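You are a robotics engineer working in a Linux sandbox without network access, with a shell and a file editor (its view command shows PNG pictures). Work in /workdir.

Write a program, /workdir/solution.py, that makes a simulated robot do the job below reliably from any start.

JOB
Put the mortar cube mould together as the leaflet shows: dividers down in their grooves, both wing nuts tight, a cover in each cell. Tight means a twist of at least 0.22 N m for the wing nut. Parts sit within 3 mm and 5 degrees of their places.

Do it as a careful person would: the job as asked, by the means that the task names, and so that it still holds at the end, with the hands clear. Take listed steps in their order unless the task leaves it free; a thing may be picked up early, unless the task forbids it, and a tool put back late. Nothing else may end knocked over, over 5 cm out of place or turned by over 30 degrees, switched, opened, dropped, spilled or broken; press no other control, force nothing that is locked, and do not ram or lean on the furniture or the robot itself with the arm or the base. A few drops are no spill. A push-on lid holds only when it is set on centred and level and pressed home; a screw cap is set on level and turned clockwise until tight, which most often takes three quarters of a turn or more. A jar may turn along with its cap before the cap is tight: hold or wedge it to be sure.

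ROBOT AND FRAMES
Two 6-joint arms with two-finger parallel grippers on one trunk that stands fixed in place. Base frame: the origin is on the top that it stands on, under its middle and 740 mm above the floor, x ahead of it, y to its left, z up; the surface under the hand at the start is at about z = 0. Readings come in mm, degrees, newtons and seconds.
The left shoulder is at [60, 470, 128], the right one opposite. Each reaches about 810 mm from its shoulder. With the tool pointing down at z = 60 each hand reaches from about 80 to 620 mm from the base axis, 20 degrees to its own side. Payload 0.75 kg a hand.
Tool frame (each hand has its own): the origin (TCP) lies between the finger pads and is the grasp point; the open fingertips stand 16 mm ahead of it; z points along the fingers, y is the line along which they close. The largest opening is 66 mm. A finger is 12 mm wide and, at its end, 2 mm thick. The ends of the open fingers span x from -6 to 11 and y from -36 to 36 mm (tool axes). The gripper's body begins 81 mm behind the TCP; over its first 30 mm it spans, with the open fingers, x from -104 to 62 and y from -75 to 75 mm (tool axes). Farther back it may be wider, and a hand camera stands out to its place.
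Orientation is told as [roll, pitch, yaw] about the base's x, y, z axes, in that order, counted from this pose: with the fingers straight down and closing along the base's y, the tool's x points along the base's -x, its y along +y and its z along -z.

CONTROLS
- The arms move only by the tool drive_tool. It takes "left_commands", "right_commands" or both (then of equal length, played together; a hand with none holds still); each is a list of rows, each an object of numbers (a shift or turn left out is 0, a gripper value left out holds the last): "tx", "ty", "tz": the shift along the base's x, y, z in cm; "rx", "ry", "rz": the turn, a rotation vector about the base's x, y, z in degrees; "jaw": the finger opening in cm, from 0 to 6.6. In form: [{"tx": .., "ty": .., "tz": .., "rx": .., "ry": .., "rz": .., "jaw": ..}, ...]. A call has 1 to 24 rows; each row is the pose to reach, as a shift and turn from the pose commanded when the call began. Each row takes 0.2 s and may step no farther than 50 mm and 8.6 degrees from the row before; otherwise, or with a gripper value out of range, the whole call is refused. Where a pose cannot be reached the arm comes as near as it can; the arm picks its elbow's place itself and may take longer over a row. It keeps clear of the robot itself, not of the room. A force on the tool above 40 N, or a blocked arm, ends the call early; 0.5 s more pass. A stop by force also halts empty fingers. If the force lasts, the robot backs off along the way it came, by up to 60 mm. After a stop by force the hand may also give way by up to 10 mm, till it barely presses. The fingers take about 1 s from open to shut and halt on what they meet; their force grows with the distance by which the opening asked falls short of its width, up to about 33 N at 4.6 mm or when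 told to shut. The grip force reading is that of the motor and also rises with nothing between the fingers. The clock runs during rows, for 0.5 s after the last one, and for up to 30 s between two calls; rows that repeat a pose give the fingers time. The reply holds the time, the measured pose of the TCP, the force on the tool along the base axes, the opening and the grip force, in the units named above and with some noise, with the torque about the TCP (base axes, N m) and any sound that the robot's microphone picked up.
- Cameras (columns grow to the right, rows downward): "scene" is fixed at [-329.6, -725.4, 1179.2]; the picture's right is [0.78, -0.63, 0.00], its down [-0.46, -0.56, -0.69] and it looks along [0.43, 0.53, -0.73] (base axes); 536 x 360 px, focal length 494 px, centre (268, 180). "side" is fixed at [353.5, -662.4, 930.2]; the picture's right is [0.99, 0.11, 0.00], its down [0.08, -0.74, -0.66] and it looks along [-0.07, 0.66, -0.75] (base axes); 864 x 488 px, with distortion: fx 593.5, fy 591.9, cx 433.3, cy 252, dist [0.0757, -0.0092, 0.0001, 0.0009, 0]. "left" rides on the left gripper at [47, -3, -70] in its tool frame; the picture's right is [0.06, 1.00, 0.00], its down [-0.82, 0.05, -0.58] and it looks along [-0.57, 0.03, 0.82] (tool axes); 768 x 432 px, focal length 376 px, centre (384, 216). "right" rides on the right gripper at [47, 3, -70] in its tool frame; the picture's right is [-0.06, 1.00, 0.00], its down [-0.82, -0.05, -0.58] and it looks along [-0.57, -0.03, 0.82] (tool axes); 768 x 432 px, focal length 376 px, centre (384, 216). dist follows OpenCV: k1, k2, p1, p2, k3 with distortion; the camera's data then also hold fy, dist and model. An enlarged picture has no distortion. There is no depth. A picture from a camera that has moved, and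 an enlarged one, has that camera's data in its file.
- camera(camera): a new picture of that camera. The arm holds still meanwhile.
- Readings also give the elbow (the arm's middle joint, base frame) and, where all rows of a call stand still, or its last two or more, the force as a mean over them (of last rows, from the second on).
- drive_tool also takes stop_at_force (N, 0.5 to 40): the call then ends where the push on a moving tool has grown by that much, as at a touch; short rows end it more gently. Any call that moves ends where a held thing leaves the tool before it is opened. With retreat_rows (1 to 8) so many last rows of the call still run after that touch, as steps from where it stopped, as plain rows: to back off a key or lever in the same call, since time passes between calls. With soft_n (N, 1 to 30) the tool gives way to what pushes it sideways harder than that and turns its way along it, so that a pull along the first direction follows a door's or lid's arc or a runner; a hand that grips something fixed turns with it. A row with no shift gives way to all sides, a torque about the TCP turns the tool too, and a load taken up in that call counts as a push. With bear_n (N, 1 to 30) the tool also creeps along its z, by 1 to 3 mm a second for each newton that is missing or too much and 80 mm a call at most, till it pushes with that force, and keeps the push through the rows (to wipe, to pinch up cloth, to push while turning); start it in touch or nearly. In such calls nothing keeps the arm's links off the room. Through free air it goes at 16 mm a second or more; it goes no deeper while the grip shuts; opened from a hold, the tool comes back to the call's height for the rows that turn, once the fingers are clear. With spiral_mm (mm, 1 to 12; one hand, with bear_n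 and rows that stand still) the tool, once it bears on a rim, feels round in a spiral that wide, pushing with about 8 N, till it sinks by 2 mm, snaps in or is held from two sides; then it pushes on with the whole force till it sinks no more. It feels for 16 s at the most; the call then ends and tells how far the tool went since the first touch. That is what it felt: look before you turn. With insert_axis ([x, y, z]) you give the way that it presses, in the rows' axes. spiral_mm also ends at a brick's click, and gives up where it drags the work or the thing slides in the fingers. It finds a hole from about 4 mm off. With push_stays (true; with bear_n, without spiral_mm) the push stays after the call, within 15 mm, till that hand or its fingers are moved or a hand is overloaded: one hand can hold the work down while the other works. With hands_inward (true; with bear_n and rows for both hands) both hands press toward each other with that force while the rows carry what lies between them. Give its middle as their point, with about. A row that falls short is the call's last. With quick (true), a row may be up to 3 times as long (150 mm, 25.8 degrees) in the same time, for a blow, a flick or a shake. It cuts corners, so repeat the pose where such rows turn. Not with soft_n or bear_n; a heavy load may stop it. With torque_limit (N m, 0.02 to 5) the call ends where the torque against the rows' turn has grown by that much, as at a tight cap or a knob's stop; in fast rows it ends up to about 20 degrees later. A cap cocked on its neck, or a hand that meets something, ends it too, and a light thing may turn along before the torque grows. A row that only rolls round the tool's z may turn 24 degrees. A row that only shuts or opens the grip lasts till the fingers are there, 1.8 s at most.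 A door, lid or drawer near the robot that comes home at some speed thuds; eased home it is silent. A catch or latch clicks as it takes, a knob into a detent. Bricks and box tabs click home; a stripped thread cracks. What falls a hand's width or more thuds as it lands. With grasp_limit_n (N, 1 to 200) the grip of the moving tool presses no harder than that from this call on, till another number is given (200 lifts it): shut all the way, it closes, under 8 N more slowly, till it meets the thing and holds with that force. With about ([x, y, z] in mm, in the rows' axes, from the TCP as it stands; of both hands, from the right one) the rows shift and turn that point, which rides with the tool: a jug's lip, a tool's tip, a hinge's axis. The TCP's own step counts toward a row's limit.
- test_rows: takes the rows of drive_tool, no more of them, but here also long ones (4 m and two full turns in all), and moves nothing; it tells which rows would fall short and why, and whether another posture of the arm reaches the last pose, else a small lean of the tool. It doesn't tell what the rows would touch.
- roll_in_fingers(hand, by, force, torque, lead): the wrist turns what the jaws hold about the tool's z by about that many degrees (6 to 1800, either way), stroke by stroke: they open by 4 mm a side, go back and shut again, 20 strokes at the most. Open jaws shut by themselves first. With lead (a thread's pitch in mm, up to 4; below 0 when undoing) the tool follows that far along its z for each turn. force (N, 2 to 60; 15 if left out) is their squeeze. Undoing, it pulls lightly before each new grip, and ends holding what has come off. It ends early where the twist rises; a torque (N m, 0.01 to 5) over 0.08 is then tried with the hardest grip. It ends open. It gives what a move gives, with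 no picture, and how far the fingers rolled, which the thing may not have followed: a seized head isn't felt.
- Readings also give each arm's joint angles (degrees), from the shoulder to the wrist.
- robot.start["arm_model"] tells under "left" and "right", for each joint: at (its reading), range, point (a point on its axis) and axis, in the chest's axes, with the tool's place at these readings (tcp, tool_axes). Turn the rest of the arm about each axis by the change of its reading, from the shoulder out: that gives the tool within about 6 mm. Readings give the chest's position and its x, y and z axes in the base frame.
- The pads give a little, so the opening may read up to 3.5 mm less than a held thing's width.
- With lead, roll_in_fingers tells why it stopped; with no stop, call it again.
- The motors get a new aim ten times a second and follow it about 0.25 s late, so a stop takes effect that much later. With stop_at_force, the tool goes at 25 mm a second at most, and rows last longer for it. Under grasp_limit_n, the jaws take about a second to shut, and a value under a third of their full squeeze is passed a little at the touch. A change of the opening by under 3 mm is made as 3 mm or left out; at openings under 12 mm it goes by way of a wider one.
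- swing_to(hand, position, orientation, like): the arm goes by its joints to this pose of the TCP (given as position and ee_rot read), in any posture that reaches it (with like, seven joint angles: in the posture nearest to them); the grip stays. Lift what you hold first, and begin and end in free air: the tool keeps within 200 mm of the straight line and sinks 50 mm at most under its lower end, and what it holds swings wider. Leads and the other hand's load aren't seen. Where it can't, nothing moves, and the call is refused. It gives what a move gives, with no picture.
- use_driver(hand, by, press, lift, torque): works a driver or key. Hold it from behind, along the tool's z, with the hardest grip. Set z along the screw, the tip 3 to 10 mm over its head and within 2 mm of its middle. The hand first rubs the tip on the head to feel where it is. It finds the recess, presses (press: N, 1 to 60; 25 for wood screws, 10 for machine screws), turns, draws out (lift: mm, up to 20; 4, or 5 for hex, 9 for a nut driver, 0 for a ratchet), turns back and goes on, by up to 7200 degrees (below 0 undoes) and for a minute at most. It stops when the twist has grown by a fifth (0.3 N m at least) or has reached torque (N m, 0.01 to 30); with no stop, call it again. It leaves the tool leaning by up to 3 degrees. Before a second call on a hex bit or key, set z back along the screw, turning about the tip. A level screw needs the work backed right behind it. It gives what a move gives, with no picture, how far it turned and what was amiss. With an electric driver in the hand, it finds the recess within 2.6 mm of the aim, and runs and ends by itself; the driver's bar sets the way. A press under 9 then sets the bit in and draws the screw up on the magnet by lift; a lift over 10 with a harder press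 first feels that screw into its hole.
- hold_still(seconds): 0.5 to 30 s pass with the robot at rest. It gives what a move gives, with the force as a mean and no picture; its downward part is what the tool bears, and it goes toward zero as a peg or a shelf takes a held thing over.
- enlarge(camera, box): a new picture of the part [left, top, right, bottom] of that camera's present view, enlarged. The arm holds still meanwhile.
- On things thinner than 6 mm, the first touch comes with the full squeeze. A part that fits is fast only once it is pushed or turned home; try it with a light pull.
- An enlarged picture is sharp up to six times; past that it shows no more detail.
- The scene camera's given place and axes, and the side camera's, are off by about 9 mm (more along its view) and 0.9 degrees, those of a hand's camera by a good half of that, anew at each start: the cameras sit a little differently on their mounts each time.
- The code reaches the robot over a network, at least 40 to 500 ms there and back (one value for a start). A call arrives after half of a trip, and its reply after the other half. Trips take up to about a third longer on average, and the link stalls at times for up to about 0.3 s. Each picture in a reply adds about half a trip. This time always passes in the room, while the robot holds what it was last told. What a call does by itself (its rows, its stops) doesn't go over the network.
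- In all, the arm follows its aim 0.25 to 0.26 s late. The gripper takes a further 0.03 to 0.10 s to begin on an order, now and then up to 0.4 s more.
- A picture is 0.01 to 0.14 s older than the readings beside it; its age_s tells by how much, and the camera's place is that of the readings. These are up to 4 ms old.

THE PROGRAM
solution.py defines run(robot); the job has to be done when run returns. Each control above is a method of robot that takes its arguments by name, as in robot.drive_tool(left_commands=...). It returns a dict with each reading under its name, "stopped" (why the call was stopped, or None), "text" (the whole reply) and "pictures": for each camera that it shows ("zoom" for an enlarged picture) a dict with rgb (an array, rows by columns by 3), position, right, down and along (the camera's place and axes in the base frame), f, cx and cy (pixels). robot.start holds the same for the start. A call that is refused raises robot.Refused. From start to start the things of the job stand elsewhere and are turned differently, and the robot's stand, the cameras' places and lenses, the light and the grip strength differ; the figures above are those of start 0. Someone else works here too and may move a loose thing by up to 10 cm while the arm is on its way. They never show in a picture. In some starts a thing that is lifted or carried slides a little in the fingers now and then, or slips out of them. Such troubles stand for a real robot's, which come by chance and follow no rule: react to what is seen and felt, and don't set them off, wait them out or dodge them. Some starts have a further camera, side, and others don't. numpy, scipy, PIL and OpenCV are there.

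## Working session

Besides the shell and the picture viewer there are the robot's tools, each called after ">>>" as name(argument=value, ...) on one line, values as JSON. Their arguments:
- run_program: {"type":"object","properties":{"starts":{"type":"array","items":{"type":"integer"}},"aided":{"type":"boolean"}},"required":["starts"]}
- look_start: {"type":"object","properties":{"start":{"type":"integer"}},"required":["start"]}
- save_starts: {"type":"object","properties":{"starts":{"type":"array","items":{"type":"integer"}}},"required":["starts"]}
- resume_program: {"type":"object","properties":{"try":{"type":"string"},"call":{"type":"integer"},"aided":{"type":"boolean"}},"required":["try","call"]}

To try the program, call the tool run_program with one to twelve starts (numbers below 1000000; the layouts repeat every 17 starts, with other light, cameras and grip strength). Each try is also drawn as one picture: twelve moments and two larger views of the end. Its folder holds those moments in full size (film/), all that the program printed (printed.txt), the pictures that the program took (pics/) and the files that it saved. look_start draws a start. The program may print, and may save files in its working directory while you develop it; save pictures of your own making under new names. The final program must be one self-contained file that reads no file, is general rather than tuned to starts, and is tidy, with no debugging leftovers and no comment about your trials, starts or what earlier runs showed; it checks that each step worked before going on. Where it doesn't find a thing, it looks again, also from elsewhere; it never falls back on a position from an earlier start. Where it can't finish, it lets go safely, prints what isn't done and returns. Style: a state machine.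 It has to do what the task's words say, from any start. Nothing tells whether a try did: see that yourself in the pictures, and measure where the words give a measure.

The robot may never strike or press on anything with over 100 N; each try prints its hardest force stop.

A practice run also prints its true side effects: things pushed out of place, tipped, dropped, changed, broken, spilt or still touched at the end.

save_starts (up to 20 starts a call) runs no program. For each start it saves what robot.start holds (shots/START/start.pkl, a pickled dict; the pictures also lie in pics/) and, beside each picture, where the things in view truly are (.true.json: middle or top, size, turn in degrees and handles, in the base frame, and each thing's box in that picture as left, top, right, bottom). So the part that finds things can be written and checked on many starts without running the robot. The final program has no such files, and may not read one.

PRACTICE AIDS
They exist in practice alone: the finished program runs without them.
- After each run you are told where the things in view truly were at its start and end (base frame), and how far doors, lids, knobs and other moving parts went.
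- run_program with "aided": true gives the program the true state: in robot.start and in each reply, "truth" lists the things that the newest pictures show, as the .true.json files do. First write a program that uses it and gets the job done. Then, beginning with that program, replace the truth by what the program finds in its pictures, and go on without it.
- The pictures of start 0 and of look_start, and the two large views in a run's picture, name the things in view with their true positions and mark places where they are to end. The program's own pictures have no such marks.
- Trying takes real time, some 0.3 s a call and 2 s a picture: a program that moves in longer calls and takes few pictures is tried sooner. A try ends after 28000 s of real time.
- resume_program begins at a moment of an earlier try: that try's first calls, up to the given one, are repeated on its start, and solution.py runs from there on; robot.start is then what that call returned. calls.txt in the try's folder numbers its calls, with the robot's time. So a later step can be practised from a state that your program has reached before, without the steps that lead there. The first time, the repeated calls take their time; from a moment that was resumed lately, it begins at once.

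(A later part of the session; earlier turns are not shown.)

```bash
cd /workdir; cat src/c_vision.py src/c_vision_find.py
```

```text
# ---------------------------------------------------------------- fitting shapes to pictures


class Pose:
    """A rigid transform that a fit may change; sigma is its doubt in its own axes (mm, degrees)."""

    def __init__(self, T, sigma):
        self.expect(T, sigma)

    def expect(self, T, sigma):
        self.T, self.prior = T.copy(), T.copy()
        sigma = np.asarray(sigma, float)
        self.sigma = np.repeat(sigma, 3) if len(sigma) == 2 else sigma
        self.spread = np.diag(self.sigma ** 2)

    @property
    def doubt(self):
        return np.sqrt(np.diag(self.spread))


def flatly(shift, twist):
    """The doubt of a thing that stands on something level."""
    return np.array([shift, shift, 0, 0, 0, twist])


def chained(chain):
    T = np.eye(4)
    for link in chain:
        T = T @ (link.T if isinstance(link, Pose) else link)
    return T


class Body:
    """A shape at the end of a chain of transforms."""

    def __init__(self, shape, *chain):
        self.shape, self.chain = shape, chain

    @property
    def T(self):
        return chained(self.chain)

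    @property
    def middle(self):
        return carry(self.T, self.shape.middle)

    def distance(self, other):
        return min(a.shape.distance(carry(inv(a.T) @ b.T, b.shape.skin)) for a, b in ((self, other), (other, self)))


def paints(rgb):
    """How much each colour looks like each kind of surface, from 0 to 1."""
    r, g, b = np.moveaxis(np.asarray(rgb, np.float32) + 3, -1, 0)
    warm, yellow, blue = np.log(r / g), np.log(g / b), np.log(b / r)

    def above(value, limit, width):
        return np.clip((value - limit) / width + 0.5, 0, 1)

    return {
        "orange": above(warm, 0.36, 0.16),
        "brass": np.maximum(above(yellow, 0.55, 0.3) * above(-warm, -0.52, 0.2), above(g, 200, 40)),
        "wood": above(-blue, 0.3, 0.2) * above(-warm, -0.55, 0.2),
        "blue": above(blue, 0.3, 0.2),
        "grey": above(-np.abs(blue), -0.45, 0.2),
        "dark": above(-np.abs(blue), -0.3, 0.2) * above(-g, -130, 60),
        "white": above(-np.abs(blue), -0.45, 0.2) * above(g, 90, 40),
    }


class View:
    """One picture, the chain that leads to its camera, and what stands in it."""

    def __init__(self, picture, *chain):
        rgb = picture["rgb"]
        self.f, self.centre = picture["f"], np.array([picture["cx"], picture["cy"]]) - 0.5
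        if np.any(picture.get("dist", 0)):
            lens = np.array([[self.f, 0, self.centre[0]], [0, picture.get("fy", self.f), self.centre[1]], [0, 0, 1]])
            plain = lens.copy()
            plain[1, 1] = self.f
            rgb = cv2.undistort(rgb, lens, np.asarray(picture["dist"], float), None, plain)
        self.rgb, self.chain = rgb, chain
        self.size = np.array(rgb.shape[1::-1])
        self.bodies, self.screens = [], []
        self._levels = {}

    @property
    def T(self):
        return chained(self.chain)

    def level(self, step):
        """The picture, smoothed for reading it at steps of so many pixels."""
        if step not in self._levels:
            self._levels[step] = cv2.GaussianBlur(self.rgb.astype(np.float32), (0, 0), 0.6 * step)
        return self._levels[step]

    def project(self, points):
        local = carry(inv(self.T), points)
        depth = np.maximum(local[..., 2], 1e-3)
        return self.centre + self.f * local[..., :2] / depth[..., None], depth

    def inside(self, pixels, margin=2):
        return np.all((pixels > margin) & (pixels < self.size - 1 - margin), -1)

    def hidden(self, points, paint=None):
        """Which points lie behind something, or behind something of this paint."""
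        eye, hidden = self.T[:3, 3], np.zeros(len(points), bool)
        for body in self.bodies + self.screens:
            if paint in (None, body.shape.paint):
                back = inv(body.T)
                hidden |= body.shape.hides(carry(back, points), carry(back, eye))
        return hidden

    def read(self, pixels, step=1):
        pixels = pixels.astype(np.float32)
        return cv2.remap(self.level(step), pixels[..., 0], pixels[..., 1], cv2.INTER_LINEAR,
                         borderMode=cv2.BORDER_REPLICATE)


def camera_frame(picture):
    R = np.array([picture["right"], picture["down"], picture["along"]], float).T
    u, _, v = np.linalg.svd(R)
    return frame(picture["position"], u @ v)


class Edges:
    """The edge samples of one body that one view should show, and what it shows near them."""

    PEAKS = 4

    def __init__(self, view, body, spacing=5.0):
        self.view, self.body = view, body
        T, camera = body.T, view.T
        eye = carry(inv(T), camera[:3, 3])
        s, run = body.shape.edges_for(eye)
        ray = unit(eye - s[:, 0])
        front = np.einsum("nkj,nj->nk", s[:, 2:4], ray) > 0.03
        pixels, depth = view.project(carry(T, s[:, 0]))
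        tangent = view.project(carry(T, s[:, 0] + 0.1 * s[:, 1]))[0] - pixels
        keep = front.any(1) & (depth > 15) & view.inside(pixels) & (norm(np.cross(s[:, 1], ray), axis=1) > 0.2)
        stride = norm(np.diff(pixels, axis=0, prepend=pixels[:1]), axis=1).clip(0, spacing)
        keep &= np.diff(np.floor(np.cumsum(stride) / spacing + 1e-6), prepend=-1) > 0
        index = np.flatnonzero(keep)
        if len(index):
            lifted = s[index, 0] + 0.15 * unit(s[index, 2] + s[index, 3]) + 0.6 * ray[index]
            index = index[~view.hidden(carry(T, lifted))]
        self.index, self.local, self.run = index, s[index, 0], run[index]
        self.pixels, self.scale = pixels[index], view.f / depth[index]
        self.across = unit(np.cross(s[index, 1], ray[index])) @ T[:3, :3].T
        self.tangent = unit(tangent[index])
        self.normal = self.tangent[:, ::-1] * [-1, 1]
        reach = [np.sum((view.project(carry(T, self.local + 0.1 * s[index, k]))[0] - self.pixels) * self.normal, 1)
                 for k in (4, 5)]
        self.painted = [np.any([front[index, k] & (side * reach[k] > 0) for k in (0, 1)], 0) for side in (-1, 1)]

    def __len__(self):
        return len(self.index)

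    def offsets(self):
        """How far each sample has moved across its edge since it was laid out, in pixels."""
        return np.sum((self.view.project(carry(self.body.T, self.local))[0] - self.pixels) * self.normal, 1)

    def slopes(self, columns, count):
        """Change of those offsets with each free number of the poses."""
        points, camera = carry(self.body.T, self.local), self.view.T
        local = carry(inv(camera), points)
        g = np.c_[self.normal, -np.sum(self.normal * local[:, :2], 1) / local[:, 2]]
        g = (g * (self.view.f / local[:, 2:])) @ camera[:3, :3].T
        J = np.zeros((len(self), count))
        for chain, sign in ((self.body.chain, 1), (self.view.chain, -1)):
            for k, link in enumerate(chain):
                if isinstance(link, Pose) and link in columns:
                    W = chained(chain[:k + 1])
                    block = np.c_[g @ W[:3, :3], np.radians(np.cross(points - W[:3, 3], g) @ W[:3, :3])]
                    J[:, columns[link]] += sign * block[:, link.sigma > 0]
        return J

    def search(self, reach):
        """Find the colour steps within reach pixels across each sample."""
        self.step = step = int(np.clip(2 ** np.ceil(np.log2(max(reach / 24, 1))), 1, 8))
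        half = int(reach / step) + 4
        across = np.arange(-half, half + 1) * step
        line = self.pixels[:, None] + across[:, None] * self.normal[:, None]
        colour = np.mean([self.view.read(line + t * step * self.tangent[:, None], step) for t in (-1.6, 0, 1.6)], 0)
        level = np.sqrt(colour + 10)
        change = np.zeros(colour.shape[:2])
        change[:, 1:-1] = norm(level[:, 2:] - level[:, :-2], axis=2)
        change[~self.view.inside(line, 0)] = 0
        strength = change ** 2 / (change ** 2 + 0.6 ** 2)
        paint = paints(colour)[self.body.shape.paint]
        for side, painted in zip((2, -2), self.painted):
            strength[painted] *= 0.15 + 0.85 * np.roll(paint[painted], side, 1)
        left, right = np.roll(change, 1, 1), np.roll(change, -1, 1)
        strength[(change <= left) | (change < right) | (change < 0.15)] = 0
        strength[:, :2] = strength[:, -2:] = 0
        place = across + step * 0.5 * (right - left) / np.maximum(2 * change - left - right, 1e-6)
        best = np.argsort(-strength * (1 - 0.3 * np.abs(across) / across[-1]), 1)[:, :self.PEAKS]
        self.strength = np.take_along_axis(strength, best, 1)
        self.found = np.where(self.strength > 0, np.take_along_axis(place, best, 1), 1e3)
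        self.tolerance = np.hypot(0.7 * step, 0.2 * self.scale)
        shared = np.bincount(self.run)[self.run]
        self.weight = 1 / ((0.4 * step) ** 2 + shared * ((0.2 * step) ** 2 + (0.08 * self.scale) ** 2))

    def matches(self):
        """For each sample, from 0 to 1, how well the picture shows an edge where it now lies."""
        miss = (self.found - self.offsets()[:, None]) / (1.5 * self.tolerance[:, None])
        return (np.minimum(self.strength * 1.6, 1) * np.exp(-0.5 * miss ** 2)).max(1)

    def faint(self):
        """Which samples have the same paint on both sides, so that they may well not show."""
        camera, faint = self.view.T, np.ones(len(self), bool)
        for side in (-1, 1):
            beside = self.pixels + side * self.normal * (1 + self.scale[:, None])
            rays = np.c_[(beside - self.view.centre) / self.view.f, np.ones(len(self))]
            faint &= self.view.hidden(carry(camera, rays * (self.view.f / self.scale[:, None] + 80)), self.body.shape.paint)
        return faint


class Fit:
    """Moves the given poses till the edges of the views' bodies lie on the pictures' edges."""

    random = np.random.default_rng(0)

    def __init__(self, views, poses, rounds=3, spacing=5.0, reach=90):
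        self.columns, self.count = {}, 0
        for pose in poses:
            free = int(np.sum(pose.sigma > 0))
            self.columns[pose] = slice(self.count, self.count + free)
            self.count += free
        self.sigma = np.concatenate([p.sigma[p.sigma > 0] for p in poses] + [[]])
        spread = np.diag(self.sigma ** 2)
        for k in range(rounds):
            self.edges = [e for v in views for b in v.bodies if len(e := Edges(v, b, spacing))]
            if not self.edges:
                return
            J = [e.slopes(self.columns, self.count) for e in self.edges]
            doubts = [np.sqrt(np.einsum("ij,ij->i", j @ spread, j)) for j in J]
            for e, doubt in zip(self.edges, doubts):
                e.search(np.clip(2.5 * np.percentile(doubt, 80) + 0.6 * e.scale.mean(), 5, reach))
            if self.count:
                covariance = self._solve(np.vstack(J), np.concatenate(doubts), spread, 24 if k == 0 else 6)
                spread = 0.02 * spread + 9 * covariance
        for pose, columns in self.columns.items():
            pose.spread = np.zeros((6, 6))
            pose.spread[np.ix_(pose.sigma > 0, pose.sigma > 0)] = covariance[columns, columns]

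    def _solve(self, J, doubt, spread, tries):
        found, strength, tolerance, weight = (
            np.concatenate([getattr(e, name) for e in self.edges])
            for name in ("found", "strength", "tolerance", "weight"))
        away = np.concatenate([step_between(p.prior, p.T)[p.sigma > 0] for p in self.columns])
        prior = self.sigma ** -2
        worth = 0.25 * np.sqrt(np.minimum(weight * tolerance ** 2, 1))

        def likeness(steps, width):
            miss = (found - (steps @ J.T)[..., None]) / width[:, None]
            return strength * np.exp(-0.5 * np.minimum(miss * miss, 60))

        def score(steps, width):
            return 4 * likeness(steps, width).max(-1) @ worth - 0.5 * (away + steps) ** 2 @ prior

        def improve(steps, width):
            like = likeness(steps, width)
            total = like.sum(-1)
            aim = (like * found).sum(-1) / np.maximum(total, 1e-12)
            w = weight * (tolerance / width) ** 2 * total / (total + 0.25)
            H = np.array([(J.T * row) @ J for row in w]) + np.diag(prior)
            return np.linalg.solve(H, ((w * aim) @ J - prior * away)[..., None])[..., 0], H

        root = np.linalg.cholesky(spread + 1e-12 * np.eye(self.count))
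        draws = self.random.standard_normal((12 * tries, self.count)) @ root.T
        draws = draws[np.argsort(-score(draws, np.hypot(tolerance, 0.3 * doubt)))[:tries]]
        steps = np.vstack([np.zeros(self.count), draws])
        for part in (0.5, 0.35, 0.25, 0.17, 0.11, 0.07, 0.04, 0.02):
            steps = improve(steps, np.hypot(tolerance, part * doubt))[0]
        steps = np.vstack([np.zeros(self.count), steps])
        steps = steps[np.argsort(-score(steps, 1.5 * tolerance))[:3]]
        for part in (1.5, 1.2, 1, 1, 1):
            steps, H = improve(steps, part * tolerance)
        best = np.argmax(score(steps, tolerance))
        for pose, columns in self.columns.items():
            step = np.zeros(6)
            step[pose.sigma > 0] = steps[best, columns]
            pose.T = nudge(pose.T, step)
        return np.linalg.inv(H[best])

    def support(self, bodies=None):
        """The share of the edges, of all bodies or of these, that the pictures confirm, and their length in mm."""
        chosen = [e for e in self.edges if bodies is None or e.body in bodies]
        if not chosen:
            return 0.0, 0.0
        length, match, faint = np.concatenate([(5 / e.scale, e.matches(), e.faint()) for e in chosen], 1)
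        return float(np.average(match, weights=1 - 0.7 * faint * (1 - match))), float(length.sum())

    def weakest(self, bodies):
        """That share for the edges that pin the first body along one of its axes, for the axis where it is least."""
        chosen = [e for e in self.edges if e.body in bodies]
        if not chosen:
            return 0.0
        match, faint = np.concatenate([(e.matches(), e.faint()) for e in chosen], 1)
        weights = (np.vstack([e.across for e in chosen]) @ bodies[0].T[:3, :3]).T ** 2 * (1 - 0.7 * faint * (1 - match))
        return float(np.min((weights @ match + 5 * self.support(bodies)[0]) / (weights.sum(1) + 5)))

# ---------------------------------------------------------------- finding things in a picture


class Pattern:
    """The level upper edges of a thing at rest, with a spot of its paint inside each.

    Its members are shapes with their poses; it looks the same after a turn by period degrees.
    """

    MARKS = 70

    def __init__(self, members, period):
        self.members, marks = members, []
        for shape, T in members:
            s = shape.samples @ T[:3, :3].T
            s[:, 0] += T[:3, 3]
            for face in (0, 1):
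                upper = s[(s[:, 2 + face, 2] > 0.4) & (np.abs(s[:, 1, 2]) < 0.4)]
                hidden = [np.any([other.hides(carry(inv(W), upper[:, 0] + Z), carry(inv(W), 5000 * (Z + side)))
                                  for other, W in members], 0) for side in (0 * Z, X, -X, Y, -Y)]
                upper = upper[np.sum(hidden, 0) + hidden[0] < 2]
                marks += [(p, np.degrees(np.arctan2(t[1], t[0])), p + 2.5 * inward, shape.paint)
                          for p, t, inward in upper[:, [0, 1, 4 + face]]]
        self.marks = [marks[k] for k in np.linspace(0, len(marks) - 1, self.MARKS).astype(int)]
        self.radius = max(norm(mark[0][:2]) for mark in self.marks)
        self.yaws = np.linspace(0, period, int(np.radians(period) * self.radius / 4) + 1, endpoint=False)


class Search:
    """Slides patterns over one view, which it lays flat at the height of each edge."""

    CELL, BORDER, WAYS, UNSEEN = 2.0, 135, 12, 30
    # From and to, relative to the table's colour: the logarithms of brightness, red by blue, and red by green.
    TOPS = {"grey": ((0.2, 9), (-0.45, -0.12), (-9, 9)), "dark": ((-9, 0.15), (-0.42, -0.14), (-9, 9)),
            "blue": ((-9, 9), (-9, -0.48), (-9, 9)), "orange": ((-9, 9), (0.4, 9), (0.24, 9)),
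            "brass": ((-9, 9), (0.2, 9), (-9, 0.22)), "wood": ((-9, 9), (0.12, 0.55), (-9, 0.22)),
            "white": ((0.4, 9), (-0.4, 0.05), (-9, 9))}

    def __init__(self, view, low, high):
        self.view, self.low = copy.copy(view), np.array(low, float)
        self.view.screens = []
        self.size = ((np.array(high) - low) / self.CELL).astype(int) + 1
        self.filled, self.layers = np.zeros(view.size[::-1], np.uint8), {}
        for body in view.bodies + view.screens:
            self.cover(body)
        colour, seen = self.flattened(0)
        inner = (slice(self.BORDER, -self.BORDER),) * 2
        self.table = np.median(np.log(colour[inner][seen[inner]] + 3), 0) if seen[inner].any() else np.zeros(3)

    def cover(self, body):
        """Note in each pixel up to what height a known body hides things."""
        self.view.screens.append(body)
        for solid in body.shape.solids:
            points = carry(body.T, solid.skin(60))
            pixels, depth = self.view.project(points)
            if np.sum(depth > 10) > 2:
                outline, top = cv2.convexHull(pixels[depth > 10].astype(np.int32)), min(points[:, 2].max() + 10, 255)
                self.filled = np.maximum(self.filled, cv2.fillConvexPoly(0 * self.filled, outline, int(top)))
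        self.layers = {}

    def flattened(self, height):
        """The picture as a map of the level at this height, and where that map tells something."""
        view = self.view
        level = np.c_[X * self.CELL, Y * self.CELL, [*(self.low - self.BORDER * self.CELL), height]]
        level[:, 2] -= view.T[:3, 3]
        H = np.c_[X * view.f, Y * view.f, [*view.centre, 1]] @ view.T[:3, :3].T @ level
        size = tuple(map(int, self.size + 2 * self.BORDER))
        colour, free = (cv2.warpPerspective(image, H, size, flags=cv2.INTER_LINEAR | cv2.WARP_INVERSE_MAP)
                        for image in (view.level(1), np.uint8(255) * (self.filled <= min(height, 254))))
        ahead = H[2, 0] * np.arange(size[0]) + H[2, 1] * np.arange(size[1])[:, None] + H[2, 2] > 20
        return colour, cv2.erode(np.uint8(ahead & (free > 200)), np.ones((3, 3))) > 0

    def layer(self, height, kind):
        """From 0 to 100, over a level: an edge that runs in the way with this number, or this paint."""
        height = 2 * round(height / 2)
        if height not in self.layers:
            colour, seen = self.flattened(height)
            dx, dy = (cv2.Sobel(np.sqrt(colour + 10), -1, *way, scale=0.25) for way in ((1, 0), (0, 1)))
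            xx, xy, yy = (np.einsum("ijk,ijk->ij", a, b) for a, b in ((dx, dx), (dx, dy), (dy, dy)))
            r, g, b = np.moveaxis(np.log(colour + 3) - np.float32(self.table), 2, 0)
            self.layers[height] = dict(seen=seen, slopes=(xx, xy, yy), tints=((r + g + b) / 3, r - b, r - g))
        layers = self.layers[height]
        if kind not in layers:
            if kind in self.TOPS:
                like = np.prod([np.clip(np.minimum(tint - low, high - tint) / 0.1 + 0.5, 0, 1)
                                for tint, (low, high) in zip(layers["tints"], self.TOPS[kind])], 0)
            else:
                (xx, xy, yy), (c, s) = layers["slopes"], map(float, spin(Z, kind * 180 / self.WAYS)[:2, 0])
                across = (s * s * xx - 2 * s * c * xy + c * c * yy) / (xx + yy + 1e-6)
                like = np.square(np.square(np.square(across))) * (xx + yy) / (xx + yy + 0.3)
            like = cv2.dilate(np.uint8(100 * like * layers["seen"]), np.ones((3, 3)))
            layers[kind] = np.maximum(like, np.uint8(self.UNSEEN) * ~layers["seen"]).astype(np.uint16)
        return layers[kind]

    def scores(self, pattern, yaw):
        """For every place: how well the edges agree, times how well the paint does."""
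        R, (width, height) = spin(Z, yaw), self.size
        sums = np.zeros((2, height, width), np.uint16)
        for point, way, spot, paint in pattern.marks:
            for total, p, kind in zip(sums, (point, spot), (round((way + yaw) / 180 * self.WAYS) % self.WAYS, paint)):
                column, row = np.round((R @ p)[:2] / self.CELL).astype(int) + self.BORDER
                total += self.layer(p[2], kind)[row:row + height, column:column + width]
        return cv2.blur(np.float32(sums[0]) * sums[1], (3, 3)) / (100 * pattern.MARKS) ** 2

    def guesses(self, pattern, count):
        """The best few poses of a pattern, with their scores."""
        peaks, chosen = [], []
        for yaw in pattern.yaws:
            scores = self.scores(pattern, yaw)
            for _ in range(4):
                _, score, _, place = cv2.minMaxLoc(scores)
                peaks.append((score, yaw, self.low + self.CELL * np.array(place)))
                cv2.circle(scores, place, 10, 0, -1)
        for score, yaw, place in sorted(peaks, key=lambda peak: -peak[0]):
            if score > 0.35 and all(norm(place - p) > 20 or abs(wrap(yaw - a)) > 25 for _, a, p in chosen):
                chosen.append((score, yaw, place))
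        return [(score, flat(*place, yaw)) for score, yaw, place in chosen[:count]]

    def finds(self, pattern, count, least):
        """Those guesses that all the edges of the thing bear out, with the weight of their evidence."""
        finds = []
        for score, T in self.guesses(pattern, count):
            pose = Pose(T, flatly(2.5, 130 / pattern.radius * (len(pattern.yaws) > 1)))
            self.view.bodies = [Body(shape, pose, W) for shape, W in pattern.members]
            support, length = Fit([self.view], [pose]).support()
            if support > least and score * support ** 2 > 0.2:
                finds.append(((support - 0.5) * length, pose.T))
        return finds
```

```bash
cd /workdir; cat src/d_arm.py
```

```text
# ---------------------------------------------------------------- the arms

UPPER_ARM, FOREARM, HAND = np.array([59.57, 0, 300.04]), 300.0, 199.75
FULL_OPENING = 66.0


class Trouble(Exception):
    """A step did not work out."""


def links(q):
    """From the shoulder: the tool's frame, and a point on each joint's axis with that axis."""
    q = np.moveaxis(q, -1, 0)
    upper = spin(Z, q[0]) @ spin(Y, q[1])
    lower = upper @ spin(Y, q[2])
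    rolled = lower @ spin(Z, q[3])
    R = rolled @ spin(Y, q[4]) @ spin(Z, q[5])
    elbow = upper @ UPPER_ARM
    wrist = elbow + FOREARM * lower[..., 2]
    axes = [Z + 0 * elbow, upper[..., 1], upper[..., 1], lower[..., 2], rolled[..., 1], R[..., 2]]
    return (frame(wrist + HAND * R[..., 2], R),
            np.stack([0 * elbow, 0 * elbow, elbow, wrist, wrist, wrist], -2), np.stack(axes, -2))


def joints_of(T):
    """The joint angles, elbow up, that bring the tool nearest to T, from the shoulder."""
    x, y, z = np.moveaxis(T[..., :3, 3] - HAND * T[..., :3, 2], -1, 0)
    upper = norm(UPPER_ARM)
    cos = np.clip((x * x + y * y + z * z - upper ** 2 - FOREARM ** 2) / (2 * upper * FOREARM), -1, 1)
    bend, crank = np.arccos(cos), np.arctan2(UPPER_ARM[0], UPPER_ARM[2])
    lean = np.arctan2(np.hypot(x, y), z) - np.arctan2(FOREARM * np.sin(bend), upper + FOREARM * cos)
    waist, shoulder, elbow = np.degrees([np.arctan2(y, x), lean - crank, bend + crank])
    M = spin(Y, -shoulder - elbow) @ spin(Z, -waist) @ T[..., :3, :3]
    wrist = np.degrees([np.arctan2(M[..., 1, 2], M[..., 0, 2]), np.arccos(np.clip(M[..., 2, 2], -1, 1)),
                        np.arctan2(M[..., 2, 1], -M[..., 2, 0])])
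    return np.stack([waist, shoulder, elbow, *wrist], -1)


def torques(q, load=0.0):
    """What the arm's weight and a load at the tool put on each joint, in N m."""
    T, points, axes = links(q)
    elbow, wrist = points[..., 2, :], points[..., 3, :]
    total = np.zeros(np.shape(q))
    for weight, middle, count in ((7.8, 0.65 * elbow, 2), (7.4, 0.45 * elbow + 0.55 * wrist, 3),
                                  (7.8, T[..., :3, :] @ [-12, 0, -115, 1], 6), (load, T[..., :3, 3], 6)):
        lever = middle[..., None, :] - points
        total[..., :count] += weight * (lever[..., 0] * axes[..., 1] - lever[..., 1] * axes[..., 0])[..., :count] / 1000
    return total


class Calibration:
    """Where a hand truly is for given joint readings, learnt from its camera's pictures.

    Its numbers: the joints' offsets, their give under weight, the shoulder's pose, the tool's pose.
    """

    SIGMA = np.r_[[3] * 6, 0, [0.2] * 5, 16, 16, 7, [0.4] * 3, [1.5] * 3, [0.4] * 3]
    FLOOR = np.diag(np.repeat([0.4, 0.1], 3) ** 2)

    def __init__(self, shoulder):
        self.shoulder, self.sightings = shoulder, []
        self.errors, self.spread = np.zeros(24), np.eye(24)

    @property
    def ready(self):
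        return len(self.sightings) >= 4

    @property
    def shift(self):
        """How far the robot stands from where the frame of the pictures has it."""
        return (self.errors * self.SIGMA)[12:15] * [1, 1, 0]

    def _parts(self, q, load):
        offsets, give, base, tool = np.split(self.errors * self.SIGMA, 4)
        return offsets + give * torques(q, load), nudge(frame(self.shoulder), base), nudge(np.eye(4), tool)

    def pose(self, q, load=0.0):
        bend, base, tool = self._parts(q, load)
        return base @ links(q + bend)[0] @ tool

    def joints(self, T, load=0.0):
        _, base, tool = self._parts(np.zeros(6), 0)
        q = joints_of(inv(base) @ T @ inv(tool))
        return q - self._parts(q - self.errors[:6] * self.SIGMA[:6], load)[0]

    def slopes(self, q):
        T, points, axes = links(q + self._parts(q, 0)[0])
        p, R = T[:3, 3], T[:3, :3]

        def turning(points, axes):
            return np.c_[np.radians(np.cross(axes, p - points)) @ R, axes @ R].T

        joints = turning(points, axes)
        shifts = np.r_[R.T, np.zeros((3, 3))]
        return np.c_[joints, joints * torques(q), shifts, turning(0, np.eye(3)), np.eye(6)] * self.SIGMA

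    def doubt(self, q):
        J = self.slopes(q)
        return np.sqrt(np.diag(J @ self.spread @ J.T + self.FLOOR))

    def learn(self, q, hand):
        self.sightings.append((q, hand.T, np.linalg.inv(hand.spread + self.FLOOR)))
        for _ in range(3 if len(self.sightings) < 8 else 1):
            H, pull = np.eye(24), -self.errors
            for q, T, weight in self.sightings:
                J, miss = self.slopes(q), step_between(self.pose(q), T)
                if len(self.sightings) > 5:
                    weight = weight / (1 + miss @ weight @ miss / 30)
                H, pull = H + J.T @ weight @ J, pull + J.T @ weight @ miss
            self.spread = np.linalg.inv(H)
            self.errors = self.errors + self.spread @ pull


class Arm:
    """One arm. Its joints stick till their aim is a band ahead, so every move aims that much beyond."""

    LOW, HIGH = np.array([-75.5, -30, 34, -160, 15, -168]), np.array([63, 67, 160, 160, 122, 168])
    STIFFNESS = np.array([4.0, 2.1, 3.0, 0.7, 1.4, 0.4])
    JOINT_STEP = np.array([4.0, 4.0, 4.5, 7.0, 6.0, 7.5])

    def __init__(self, robot, name):
        self.robot, self.name, self.side = robot, name, 1 if name == "left" else -1
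        self.shoulder = np.array([60.0, 470.0 * self.side, 128.0])
        self.calibration = Calibration(self.shoulder)
        self.low, self.high = self.LOW.copy(), self.HIGH.copy()
        self.low[0], self.high[0] = sorted([self.side * self.LOW[0], self.side * self.HIGH[0]])
        self.parked = np.array([-5.0, -10, 90, 0, 100, 0] if name == "left" else [-45.0, 20, 75, 0, 85, 0])
        self.offset, self.hand = np.eye(4), Pose(np.eye(4), (1, 1))
        self.held, self.jaw = None, FULL_OPENING
        self.wait()
        self.aim = self.q - self.sag(self.q)
        camera = camera_frame(robot.camera(camera=name)["pictures"][name])
        self.mount = Pose(inv(shifted(links(self.q)[0], self.shoulder)) @ camera, (3.5, 3.5, 5, 0.35, 0.35, 0.35))

    def find_camera(self):
        """Learn how the hand's camera sits from the fingers in its pictures."""
        views = []
        for jaw in (36, 10, FULL_OPENING):
            self.grip(jaw)
            views.append(View(self.robot.camera(camera=self.name)["pictures"][self.name], self.mount))
            views[-1].bodies = gripper(np.eye(4), self.gap)[:2]
        if Fit(views, [self.mount], rounds=4).support()[0] < 0.6:
            self.mount.T = self.mount.prior
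            raise Trouble("the %s camera does not show the fingers" % self.name)

    def read(self, reply):
        R = Rotation.from_euler("xyz", reply[self.name + "_ee_rot"], degrees=True).as_matrix() @ DOWN
        self.q = joints_of(frame(reply[self.name + "_position"] - self.shoulder, R))
        self.gap, self.stopped = reply[self.name + "_finger_gap"], reply["stopped"]
        self.force, self.torque = np.array(reply[self.name + "_force"]), np.array(reply[self.name + "_torque"])
        self.hand.T = self.T

    @property
    def load(self):
        return self.held.shape.weight if self.held else 0.0

    @property
    def twist(self):
        """The torque against a roll that turns clockwise as the hand sees it, in N m."""
        return -self.torque @ self.T[:3, 2]

    def pose_at(self, q):
        T = self.calibration.pose(q, self.load)
        return frame(T[..., :3, 3] + self.offset[:3, 3], self.offset[:3, :3] @ T[..., :3, :3])

    @property
    def T(self):
        return self.pose_at(self.q)

    def limbs(self):
        ends = links(self.q)[1][1:4] + self.shoulder
        across = spin(Z, self.q[0]) @ Y
        return [Body(LIMB, frame(a, np.c_[np.cross(across, unit(b - a)), across, unit(b - a)]))
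                for a, b in zip(ends, ends[1:])]

    def seen_at(self, T):
        """Take T as the hand's true pose, here and nearby."""
        model = self.calibration.pose(self.q, self.load)
        self.offset, self.hand.T = frame(T[:3, 3] - model[:3, 3], T[:3, :3] @ model[:3, :3].T), T

    def joints(self, T):
        plain = frame(T[..., :3, 3] - self.offset[:3, 3], self.offset[:3, :3].T @ T[..., :3, :3])
        return self.calibration.joints(plain, self.load)

    def farthest_back(self, q):
        """The least shoulder angle at which the upper arm stays off a wall beside the robot."""
        return -np.degrees(np.arcsin(0.25 / np.sin(np.radians(-self.side * q[..., 0])).clip(0.25, 1)))

    def room(self, q):
        """How many degrees the joint nearest to its limit has left."""
        return np.minimum(np.minimum(q - self.low, self.high - q).min(-1), q[..., 1] - self.farthest_back(q))

    def strain(self, q):
        """How awkward a posture is. Near full stretch the joints' friction reads as a large force."""
        room = self.room(q)
        cost = (25 / (q[..., 2] - 22).clip(1)) ** 4 + 3 / (room.clip(0) + 3) + (8 / q[..., 4].clip(1)) ** 2
        return np.where(room < 0, np.inf, cost)

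    def band(self, q):
        return np.array([0.12, 0.35 + 0.1 * abs(torques(q, self.load)[1]), 0.42, 0.18, 0.23, 0.17])

    def sag(self, q):
        weight = torques(q)
        return (torques(q, self.load) - weight) / self.STIFFNESS + weight * [0, 0.2, 0.1, 0, 0, 0]

    def rows(self, aims, **more):
        """The rows of one call that lead through these joint aims."""
        start, turned, rows = links(self.aim)[0], np.zeros(3), []
        for T in links(np.array(aims))[0]:
            short = turn_of(T[:3, :3] @ start[:3, :3].T)
            turned = min(short, short - 360 * unit(short), key=lambda vector: norm(vector - turned))
            values = np.r_[(T[:3, 3] - start[:3, 3]) / 10, turned]
            rows.append(dict(zip(("tx", "ty", "tz", "rx", "ry", "rz"), map(float, values)), **more))
        return {self.name + "_commands": rows}

    def send(self, aims, jaw=None, expect_stop=False, **options):
        """Play joint aims, one for each row or more where a step is too long. False after an expected stop."""
        steps, last = [], self.aim
        for aim in aims:
            step = step_between(links(last)[0], links(aim)[0])
            count = int(max(norm(step[:3]) / 47, norm(step[3:]) / 8.2)) + 1
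            steps += list(np.linspace(last, aim, count + 1)[1:])
            last = aim
        self.jaw = self.jaw if jaw is None else jaw
        for first in range(0, len(steps), 24):
            call = steps[first:first + 24]
            self.read(self.robot.drive_tool(**self.rows(call, jaw=self.jaw / 10), **options))
            self.aim = self.q - self.sag(self.q) if self.stopped else call[-1]
            if self.stopped and not expect_stop:
                raise Trouble("the %s hand was stopped: %s" % (self.name, self.stopped))
            if self.stopped:
                return False
        return True

    def reaches(self, hands):
        """Whether the robot itself finds these poses, in turn, in reach and clear of its body."""
        goals = self.joints(np.array(hands))
        above = goals[0] + [0, -15, 0, 0, 15, 0]
        lead = np.linspace(self.aim, above.clip(self.low, self.high), 15)[1:]
        verdict = self.robot.test_rows(**self.rows([*lead, *goals])).get(self.name + " hand would fall short", "")
        return all(int(row) <= len(lead) for row in re.findall(r"\d+", verdict.split("(")[0]))

    def follow(self, path, jaw=None, relax=True, free=True, **options):
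        """Move through joint angles, one set for each row.

        With relax the joints end unstrained. A free move is one that touches nothing:
        what it falls short by is then put down to the model and not to a push.
        """
        path = np.array([self.q, *path])
        moving = np.ptp(path, axis=0) > 0.04
        ways = np.sign(np.diff(path, axis=0)) * moving
        ways = np.vstack([ways[:1], ways])
        aims = [q - self.sag(q) + way * self.band(q) for q, way in zip(path, ways)]
        aims += [aims[-1], path[-1] - self.sag(path[-1])] if relax else []
        before = self.q
        if self.send(aims, jaw, **options) and free:
            band, neutral = self.band(self.q), self.q - self.sag(self.q)
            slid = (ways[-1] * (self.q - before) > 0.3) | (np.ptp(path, axis=0) > 3)
            self.aim = neutral + np.where(slid, 0 if relax else ways[-1] * band,
                                          np.clip(self.aim - neutral, -band, band))

    def duration(self, path):
        """The rows that each leg of a path needs. Near full stretch a brisk move reads as a large force."""
        steps = np.abs(np.diff(path, axis=0)) / self.JOINT_STEP
        steps[:, 1:3] /= ((np.minimum(path[1:], path[:-1])[:, 2:3] - 38) / 45).clip(0.2, 1)
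        return steps.max(1)

    @staticmethod
    def eased(count):
        """Shares of a way for about so many rows at full speed, with a gentle start and end."""
        steps = np.ones(int(np.ceil(count)))
        steps = np.r_[0.5, steps, 0.55, 0.2] if count > 1.5 else steps if count > 0 else np.ones(1)
        return np.cumsum(steps) / steps.sum()

    def line(self, T, speed=100.0):
        """Joint angles along the straight way to T, at a speed in mm a second."""
        start = self.T
        step = step_between(start, T)
        count = max(norm(step[:3]) / (0.2 * speed), self.duration(np.array([self.q, self.joints(T)]))[0])
        return [self.joints(nudge(start, share * step)) for share in self.eased(count)]

    def slide(self, T, speed=100.0, **how):
        self.follow(self.line(T, speed), **how)

    def miss(self, T):
        """How far the hand is from T: the shift along the base's axes and the turn in degrees."""
        now = self.T
        return T[:3, 3] - now[:3, 3], norm(turn_of(T[:3, :3] @ now[:3, :3].T))

    def settle(self, T, within=1.0, tries=4):
        for _ in range(tries):
            shift, twist = self.miss(T)
            if norm(shift) < within and twist < 0.4 + 0.3 * within:
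                break
            self.slide(T, 40)

    def relax(self):
        """Stop pushing."""
        self.send([self.q - self.sag(self.q)])

    def grip(self, jaw):
        """Open or shut the fingers where the hand is."""
        self.send([self.aim], jaw)

    def grips(self, width):
        """Whether the shut fingers have something of about this width between them."""
        return max(width - 5, 1.5) < self.gap < width + 4

    def wait(self, seconds=0.5):
        self.read(self.robot.hold_still(seconds=seconds))


def finger_skin(gap):
    return np.vstack([shape.skin + Y * side * gap / 2 for side, shape in FINGERS.items()])


def gripper(hand, gap):
    return [Body(shape, hand, frame(Y * side * gap / 2)) for side, shape in FINGERS.items()] + [Body(PALM, hand)]
```

```bash
cd /workdir; cat src/e_bench.py
```

```text
# ---------------------------------------------------------------- what stands on the bench


class Part(Body):
    """A thing at its pose on the table, on another thing or in a hand.

    A lost part keeps the pose where it was last thought to be.
    """

    def __init__(self, shape):
        self.shape, self.pose = shape, Pose(UPRIGHT, (0, 0))
        self.put(frame(X * 5000), (0, 0))
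        self.lost, self.seat, self.support = True, None, 0.0

    def put(self, T, sigma, on=None, rest=UPRIGHT):
        """T is told in the base frame; on carries it from now on, and sigma is told for T before the step rest."""
        self.on = on
        self.pose.expect((inv(on.T) if on else np.eye(4)) @ T @ inv(rest), sigma)
        self.chain = (on, self.pose, rest) if on else (self.pose, rest)

    def lay(self, T, shift, twist):
        """Put it on the table under T, with so many mm and degrees of doubt. A nut on its side may have rolled."""
        T, rest = settled(self.shape, T)
        sigma, self.seat = flatly(shift, twist), None
        if self.shape is NUT and abs(rest[2, 2]) < 0.1:
            sigma[4], rest = 7, shifted(rest, -Z * rest[2, 3])
        self.put(T, sigma, rest=rest)

    def doubt(self, shift, twist):
        """Its present doubt, but so many mm and degrees at least in the ways that it can move."""
        return np.maximum(self.pose.doubt, np.repeat([shift, twist], 3)) * (self.pose.sigma > 0)


class Terrain:
    """The height of everything on the bench, as maps that are grown by some margins."""

    CELL, CORNER, SIZE = 1.5, np.array([-120.0, -640.0]), (640, 950)
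    MARGINS = np.array([1.5, 4.5, 12.0, 24.0])

    def __init__(self, bodies):
        height, maps, grown = np.full(self.SIZE[::-1], -99, np.float32), [], 0
        for points in sorted((carry(b.T, s.points) for b in bodies for s in b.shape.solids), key=lambda p: p[:, 2].max()):
            outline = cv2.convexHull(((points[:, :2] - self.CORNER) / self.CELL * 16).astype(np.int32))
            cv2.fillConvexPoly(height, outline, float(points[:, 2].max()), shift=4)
        for margin in self.MARGINS:
            across = 2 * round((margin - grown) / self.CELL) + 1
            height, grown = cv2.dilate(height, cv2.getStructuringElement(cv2.MORPH_ELLIPSE, (across, across))), margin
            maps.append(height + 0.8 * margin)
        self.maps = np.stack(maps, -1).reshape(-1, len(maps))

    def room(self, poses, points):
        """For each pose: the widest margin that the points keep from everything, and their least height."""
        shape, margins, lowest = poses.shape[:-2], [], []
        points = np.c_[points, np.ones(len(points))].T.astype(np.float32)
        for some in np.array_split(poses.reshape(-1, 4, 4).astype(np.float32), poses.size // 8000 + 1):
            x, y, z = np.moveaxis(some[:, :3] @ points, 1, 0)
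            column, row = ((((v - corner) / self.CELL + 0.5).astype(np.int32)).clip(0, size - 1)
                           for v, corner, size in zip((x, y), self.CORNER, self.SIZE))
            clear = (z[..., None] > self.maps[row * self.SIZE[0] + column]).all(1)
            margins.append(np.r_[0, self.MARGINS][clear.sum(1)])
            lowest.append(z.min(1))
        return np.concatenate(margins).reshape(shape), np.concatenate(lowest).reshape(shape)

    def hand_room(self, hands, opening):
        """The margins of the fingers and of the palm, with the table counted in."""
        margin, lowest = self.room(hands, finger_skin(opening))
        return margin * (lowest > 0.5), np.minimum(*self.room(hands, PALM.skin))


class Bench:
    """The robot's knowledge of the things around it, and the looks that keep it true."""

    AREA = (30, -380), (680, 620)

    def __init__(self, robot):
        self.robot, self.arms = robot, [Arm(robot, "left"), Arm(robot, "right")]
        self.kit = [Part(shape) for shape, count in KIT.items() for _ in range(count)]
        (self.plate,), (rack,) = self.all(PLATE), self.all(RACK)
        for divider, x in zip(self.all(DIVIDER), RACK_SLOTS):
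            divider.put(rack.T @ flat(x, 0, 0, RACK_FLOOR), (0.5, 1, 0.2, 0.2, 1, 0.5), rack.pose)
        self.leaflet, self.extent = None, np.array([(60.0, -200), (540, 575)])
        self.scene = robot.camera(camera="scene")["pictures"]["scene"]
        self.overhead = Pose(camera_frame(self.scene), (11, 0.7))

    def all(self, shape):
        return [p for p in self.kit if p.shape is shape]

    def group(self, part):
        """A part and what it carries."""
        return [part] + [p for p in self.kit if p.on is part.pose]

    def missing(self):
        """The lost parts, without those that are lost with what carries them."""
        lost = [p for p in self.kit if p.lost]
        return [p for p in lost if not any(p.on is other.pose for other in lost)]

    def mark(self, part, lost):
        for member in self.group(part):
            member.lost = lost
        if not lost:
            self.take_in(part)

    def take_in(self, body):
        """Count the table as free up to where this body stands."""
        points = np.vstack([self.extent, carry(body.T, body.shape.points)[:, :2]])
        self.extent = np.array([points.min(0), points.max(0)])

    def fixtures(self):
        shift = np.mean([arm.calibration.shift for arm in self.arms], 0)
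        return [Body(STAND, frame(shift))] + [self.leaflet] * bool(self.leaflet)

    def borders(self):
        """What may stand beyond the kit: the room's walls, and other work to the right."""
        right, (back, left) = self.extent[0, 1] - 18, self.extent[1] + 18
        foot = self.leaflet.T[0, 3] if self.leaflet else back
        blocks = [((-200, left, 0), (1000, 1000, 900)), ((back, -1000, 0), (1000, 1000, 900)),
                  ((150, -1000, 0), (back, right, 60)), ((150, -1000, 0), (back, right - 100, 100)),
                  ((foot, -1000, 0), (1000, right - 60, 300))]
        return [Body(block_shape(low, high), UPRIGHT) for low, high in blocks]

    def terrain(self, but=None):
        away = [but] + [arm.held for arm in self.arms]
        return Terrain([p for p in self.kit if p not in away] + self.fixtures() + self.borders())

    def furnish(self, view, through=None):
        """Tell a view what stands in it; through is the arm whose camera it is."""
        view.bodies, view.screens = list(self.kit), self.fixtures()
        for arm in self.arms:
            hand = gripper(arm.hand, arm.gap)
            view.screens += hand[:2] if arm is through else hand + arm.limbs()
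        return view

    def hand_view(self, arm):
        return self.furnish(View(self.robot.camera(camera=arm.name)["pictures"][arm.name], arm.hand, arm.mount), arm)

    def enlarged(self, low, high):
        return self.robot.enlarge(camera="scene", box=[*map(float, low), *map(float, high)])["pictures"]["zoom"]

    def scene_view(self, point, zoom):
        """An enlarged picture of the scene camera round a point."""
        whole = View(self.scene, self.overhead)
        half = whole.size / zoom / 2
        middle = whole.project(point)[0].clip(half, whole.size - half)
        return self.furnish(View(self.enlarged(middle - half, middle + half), self.overhead))

    def overview(self):
        """All that the scene camera sees, put together from nine enlarged pictures at one exposure."""
        whole = self.robot.camera(camera="scene")["pictures"]["scene"]["rgb"]
        height, width = whole.shape[:2]
        rgb, third = cv2.resize(whole, None, fx=3, fy=3).astype(np.float32), np.array([width, height]) / 3
        for i, j in itertools.product((2, 1, 0), repeat=2):
            tile, patch = self.enlarged(third * (i, j), third * (i + 1, j + 1)), rgb[j * height:, i * width:][:height, :width]
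            patch[:] = tile["rgb"] * np.median((patch + 1) / (tile["rgb"] + 1.0), (0, 1))
        return self.furnish(View(tile | {"rgb": rgb}, self.overhead))

    def find_leaflet(self, view):
        """Find the leaflet on its stand, which is in the way of hands and cameras."""
        self.leaflet = None
        self.furnish(view).bodies = []
        for _, T in Search(view, *self.AREA).guesses(Pattern([(LEAFLET, UPRIGHT)], 360), 1):
            pose = Pose(T, flatly(8, 1))
            view.bodies = [Body(LEAFLET, pose)]
            Fit([view], [pose])
            self.leaflet = Body(LEAFLET, pose.T)
            self.take_in(self.leaflet)
        self.furnish(view)

    def discover(self, view, far=False, least=0.52):
        """Find lost parts that a view supports at least so well. From far off, a place where one was missed is passed over."""
        if not self.missing():
            return
        view.bodies = [p for p in self.kit if not p.lost]
        search = Search(view, *self.AREA)
        for shape in KIT:
            wanted = [p for p in self.missing() if p.shape is shape]
            missed, finds = [p.T[:3, 3] for p in wanted if far], []
            for rest in RESTS[shape] if wanted else ():
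                members = [(p.shape, rest @ inv(wanted[0].T) @ p.T) for p in self.group(wanted[0])]
                pattern = Pattern(members, shape.period if rest is UPRIGHT and len(members) == 1 else 360)
                finds += [(weight, T @ rest) for weight, T in search.finds(pattern, len(wanted) + 3, least)]
            for _, T in sorted(finds, key=lambda find: -find[0]):
                found = Body(shape, T)
                clear = all(found.distance(p) > -2 and norm(found.middle - p.middle) > 15 for p in self.kit if not p.lost)
                if wanted and clear and all(norm(T[:3, 3] - place) > 8 for place in missed):
                    part = min(wanted, key=lambda p: norm(p.T[:3, 3] - T[:3, 3]))
                    wanted.remove(part)
                    part.lay(T, 2.5, 2)
                    self.mark(part, False)
                    for member in self.group(part):
                        search.cover(member)

    def align_scene(self, views, free):
        """Fit the scene camera to the parts, or with free both to each other."""
        parts = [p for p in self.kit if not p.lost]
        loose = [p for p in parts if free and not p.on]
        for part in loose:
            part.lay(part.T, 12, 2)
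        for view in views:
            view.bodies = parts
        self.overhead.expect(self.overhead.T, (11, 0.7) if free else (5, 0.3))
        Fit(views, [self.overhead] + [p.pose for p in loose], rounds=4)
        for part in loose:
            part.lay(part.T, *((0.15, 0.1) if part is self.plate else (2.5, 1.5)))

    def look(self, arm, part=None, doubt=None, scene=False):
        """Fit the hand and the things in sight to new pictures; what they don't bear out counts as lost.

        A part that is asked for may be off by its given doubt or some times more, a loose wall may face
        the other way, and a held part may have swung round between the pads. Gives the hand's view.
        """
        views = [self.hand_view(arm)]
        if scene:
            views.append(self.scene_view(part.middle, 4 if part.shape.radius > 80 else 6))
        shown = [p for p in self.kit if p is part or any(len(Edges(view, p, 12)) > 3 for view in views)]
        known = [p for p in shown if not p.lost]
        before = {p.pose: (p.pose.T, p.doubt(0.15, 0.1)) for p in shown}
        before[arm.hand] = arm.T, 1.5 * arm.calibration.doubt(arm.q) + np.repeat([0.5, 0.1], 3) * (1 + arm.load / 2)
        guesses = [(0, 0 * Z)] + [(1, 180 * Z)] * (part is not None and part.shape is WALL and not part.on)
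        others = [(1.5, 0 * Z), (4, 0 * Z)] + [(2, a * Y) for a in (15, -15, 32, -32, 50, -50) if arm.held]
        trials = []
        for more, swing in guesses + others:
            for pose, (T, sigma) in before.items():
                pose.expect(T, sigma + more * np.repeat([0.7, 0.15], 3) * (pose is arm.hand))
            if part:
                part.pose.expect(part.pose.T @ frame(R=turn(swing)), np.multiply(doubt, 1 + more))
            fit = Fit(views, list(before), rounds=3 if max(arm.hand.sigma) < 5 and not more else 4)
            supports = {p: (*fit.support(self.group(p)), fit.weakest(self.group(p))) for p in shown}
            shares = [fit.support(known)[0]] + ([np.mean(supports[part][::2])] if part else [])
            trials.append((np.mean(shares) - 0.012 * more - 0.001 * abs(swing[1]), shares, supports,
                           {pose: (pose.T, pose.spread) for pose in before}))
            _, shares, supports, after = max(trials, key=lambda trial: trial[0])
            if len(trials) >= len(guesses) and min(shares) > 0.7 or not known:
                break
        for pose, (T, spread) in after.items():
            pose.T, pose.spread = T, spread
        sure, missing = shares[0] > 0.5, self.missing()
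        for p, (support, length, weakest) in supports.items():
            seen, much = support > 0.5 and weakest > 0.33, length > 60 + 1.2 * p.shape.radius
            if not (seen and sure):
                p.pose.expect(*before[p.pose])
            if p is part:
                p.support = min(support, weakest + 0.15)
                self.mark(p, not seen)
            elif much and p in missing and support > 0.65 and weakest > 0.5:
                self.mark(p, False)
            elif much and not p.on and support < 0.3 and arm.calibration.sightings:
                self.mark(p, True)
        hand = arm.hand.T if sure else arm.T
        if sure and not arm.held and arm.hand.doubt[3:].max() < 0.2:
            arm.calibration.learn(arm.q, arm.hand)
        arm.seen_at(hand)
        return views[0]

    def route(self, arm, goal, jaw=None):
        """Take the hand, and what it holds, to these joint angles over everything in the way."""
        terrain, routes = self.terrain(), []
        points = [finger_skin(max(arm.gap, jaw or 0)), PALM.skin]
        if arm.held:
            points.append(carry(chained(arm.held.chain[1:]), arm.held.shape.skin))

        def room(q):
            margin, lowest = terrain.room(arm.pose_at(q), np.vstack(points))
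            return np.minimum(margin, lowest / 2 - 6)

        def climb(q, lift, fold):
            """Up from q; a stretched arm moves its shoulder and its elbow one at a time."""
            flex = max(55 - q[2], 0)
            up, bends = lift + flex / 2, (0, flex, flex + fold) if flex else (fold,)
            return np.clip([q + [0, -up, bend, 0, up - bend, 0] for bend in bends], np.minimum(q, arm.low), arm.high)

        ends = room(np.array([arm.q, goal]))
        for lift, fold in ((0, 0), (6, 0), (12, 0), (20, 0), (20, 12), (30, 0), (35, 20)):
            marks = [arm.q, *climb(arm.q, lift, fold), *climb(goal, lift, fold)[::-1], goal]
            marks = np.vstack([np.linspace(a, b, 8) for a, b in zip(marks, marks[1:])])
            marks[1:, 1] = np.maximum(marks[1:, 1], arm.farthest_back(marks[1:]))
            way = np.r_[0, np.cumsum(arm.duration(marks) + 1e-6)]

            def at(shares):
                return np.array([np.interp(shares * way[-1], way, column) for column in marks.T]).T

            passed = at(np.linspace(0, 1, int(3 * way[-1]) + 3)[1:-1])
            gone = [np.max(np.abs(passed - q) * [1, 1, 1, 0.5, 0.5, 0.3], 1) for q in (arm.q, goal)]
            wanted = np.min([min(end, 0.4 * end) + degrees - 1 for end, degrees in zip(ends, gone)], 0).clip(max=24)
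            routes.append((np.min(room(passed) - wanted), at(arm.eased(way[-1]))))
            if routes[-1][0] >= 0:
                break
        spare, path = max(routes, key=lambda route: route[0])
        if spare < -13:
            raise Trouble("no clear way for the %s hand" % arm.name)
        arm.follow(path, jaw)
        if np.abs(arm.q - goal).max() > 4:
            raise Trouble("the %s hand fell short" % arm.name)

    def park(self, but=None):
        """Take the arms out of each other's way and out of the scene camera's view."""
        for arm in self.arms:
            if arm is not but and np.abs(arm.q - arm.parked).max() > 4:
                self.route(arm, arm.parked)

    def reaches(self, arm, hands):
        self.park(but=arm)
        return arm.reaches(hands)

    def travel(self, arm, T, jaw=None):
        self.park(but=arm)
        self.route(arm, arm.joints(T), jaw)

    def gaze(self, arms, point, roll=0, distance=330):
        """Bring the camera of one of these arms to face a point, and give that arm; None where none can."""
        terrain = self.terrain()
        for tilt, arm in itertools.product((0, -20, 20, -35, 35), arms):
            x, y, _ = point - arm.shoulder
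            R = spin(Z, np.degrees(np.arctan2(y, x))) @ spin(Y, -tilt) @ spin(Z, roll) @ DOWN
            T = frame(point - R @ carry(arm.mount.T, Z * distance), R)
            if arm.room(arm.joints(T)) > 3 and min(terrain.hand_room(T, FULL_OPENING)) >= 24 and self.reaches(arm, [T]):
                self.travel(arm, T, FULL_OPENING)
                return arm
```

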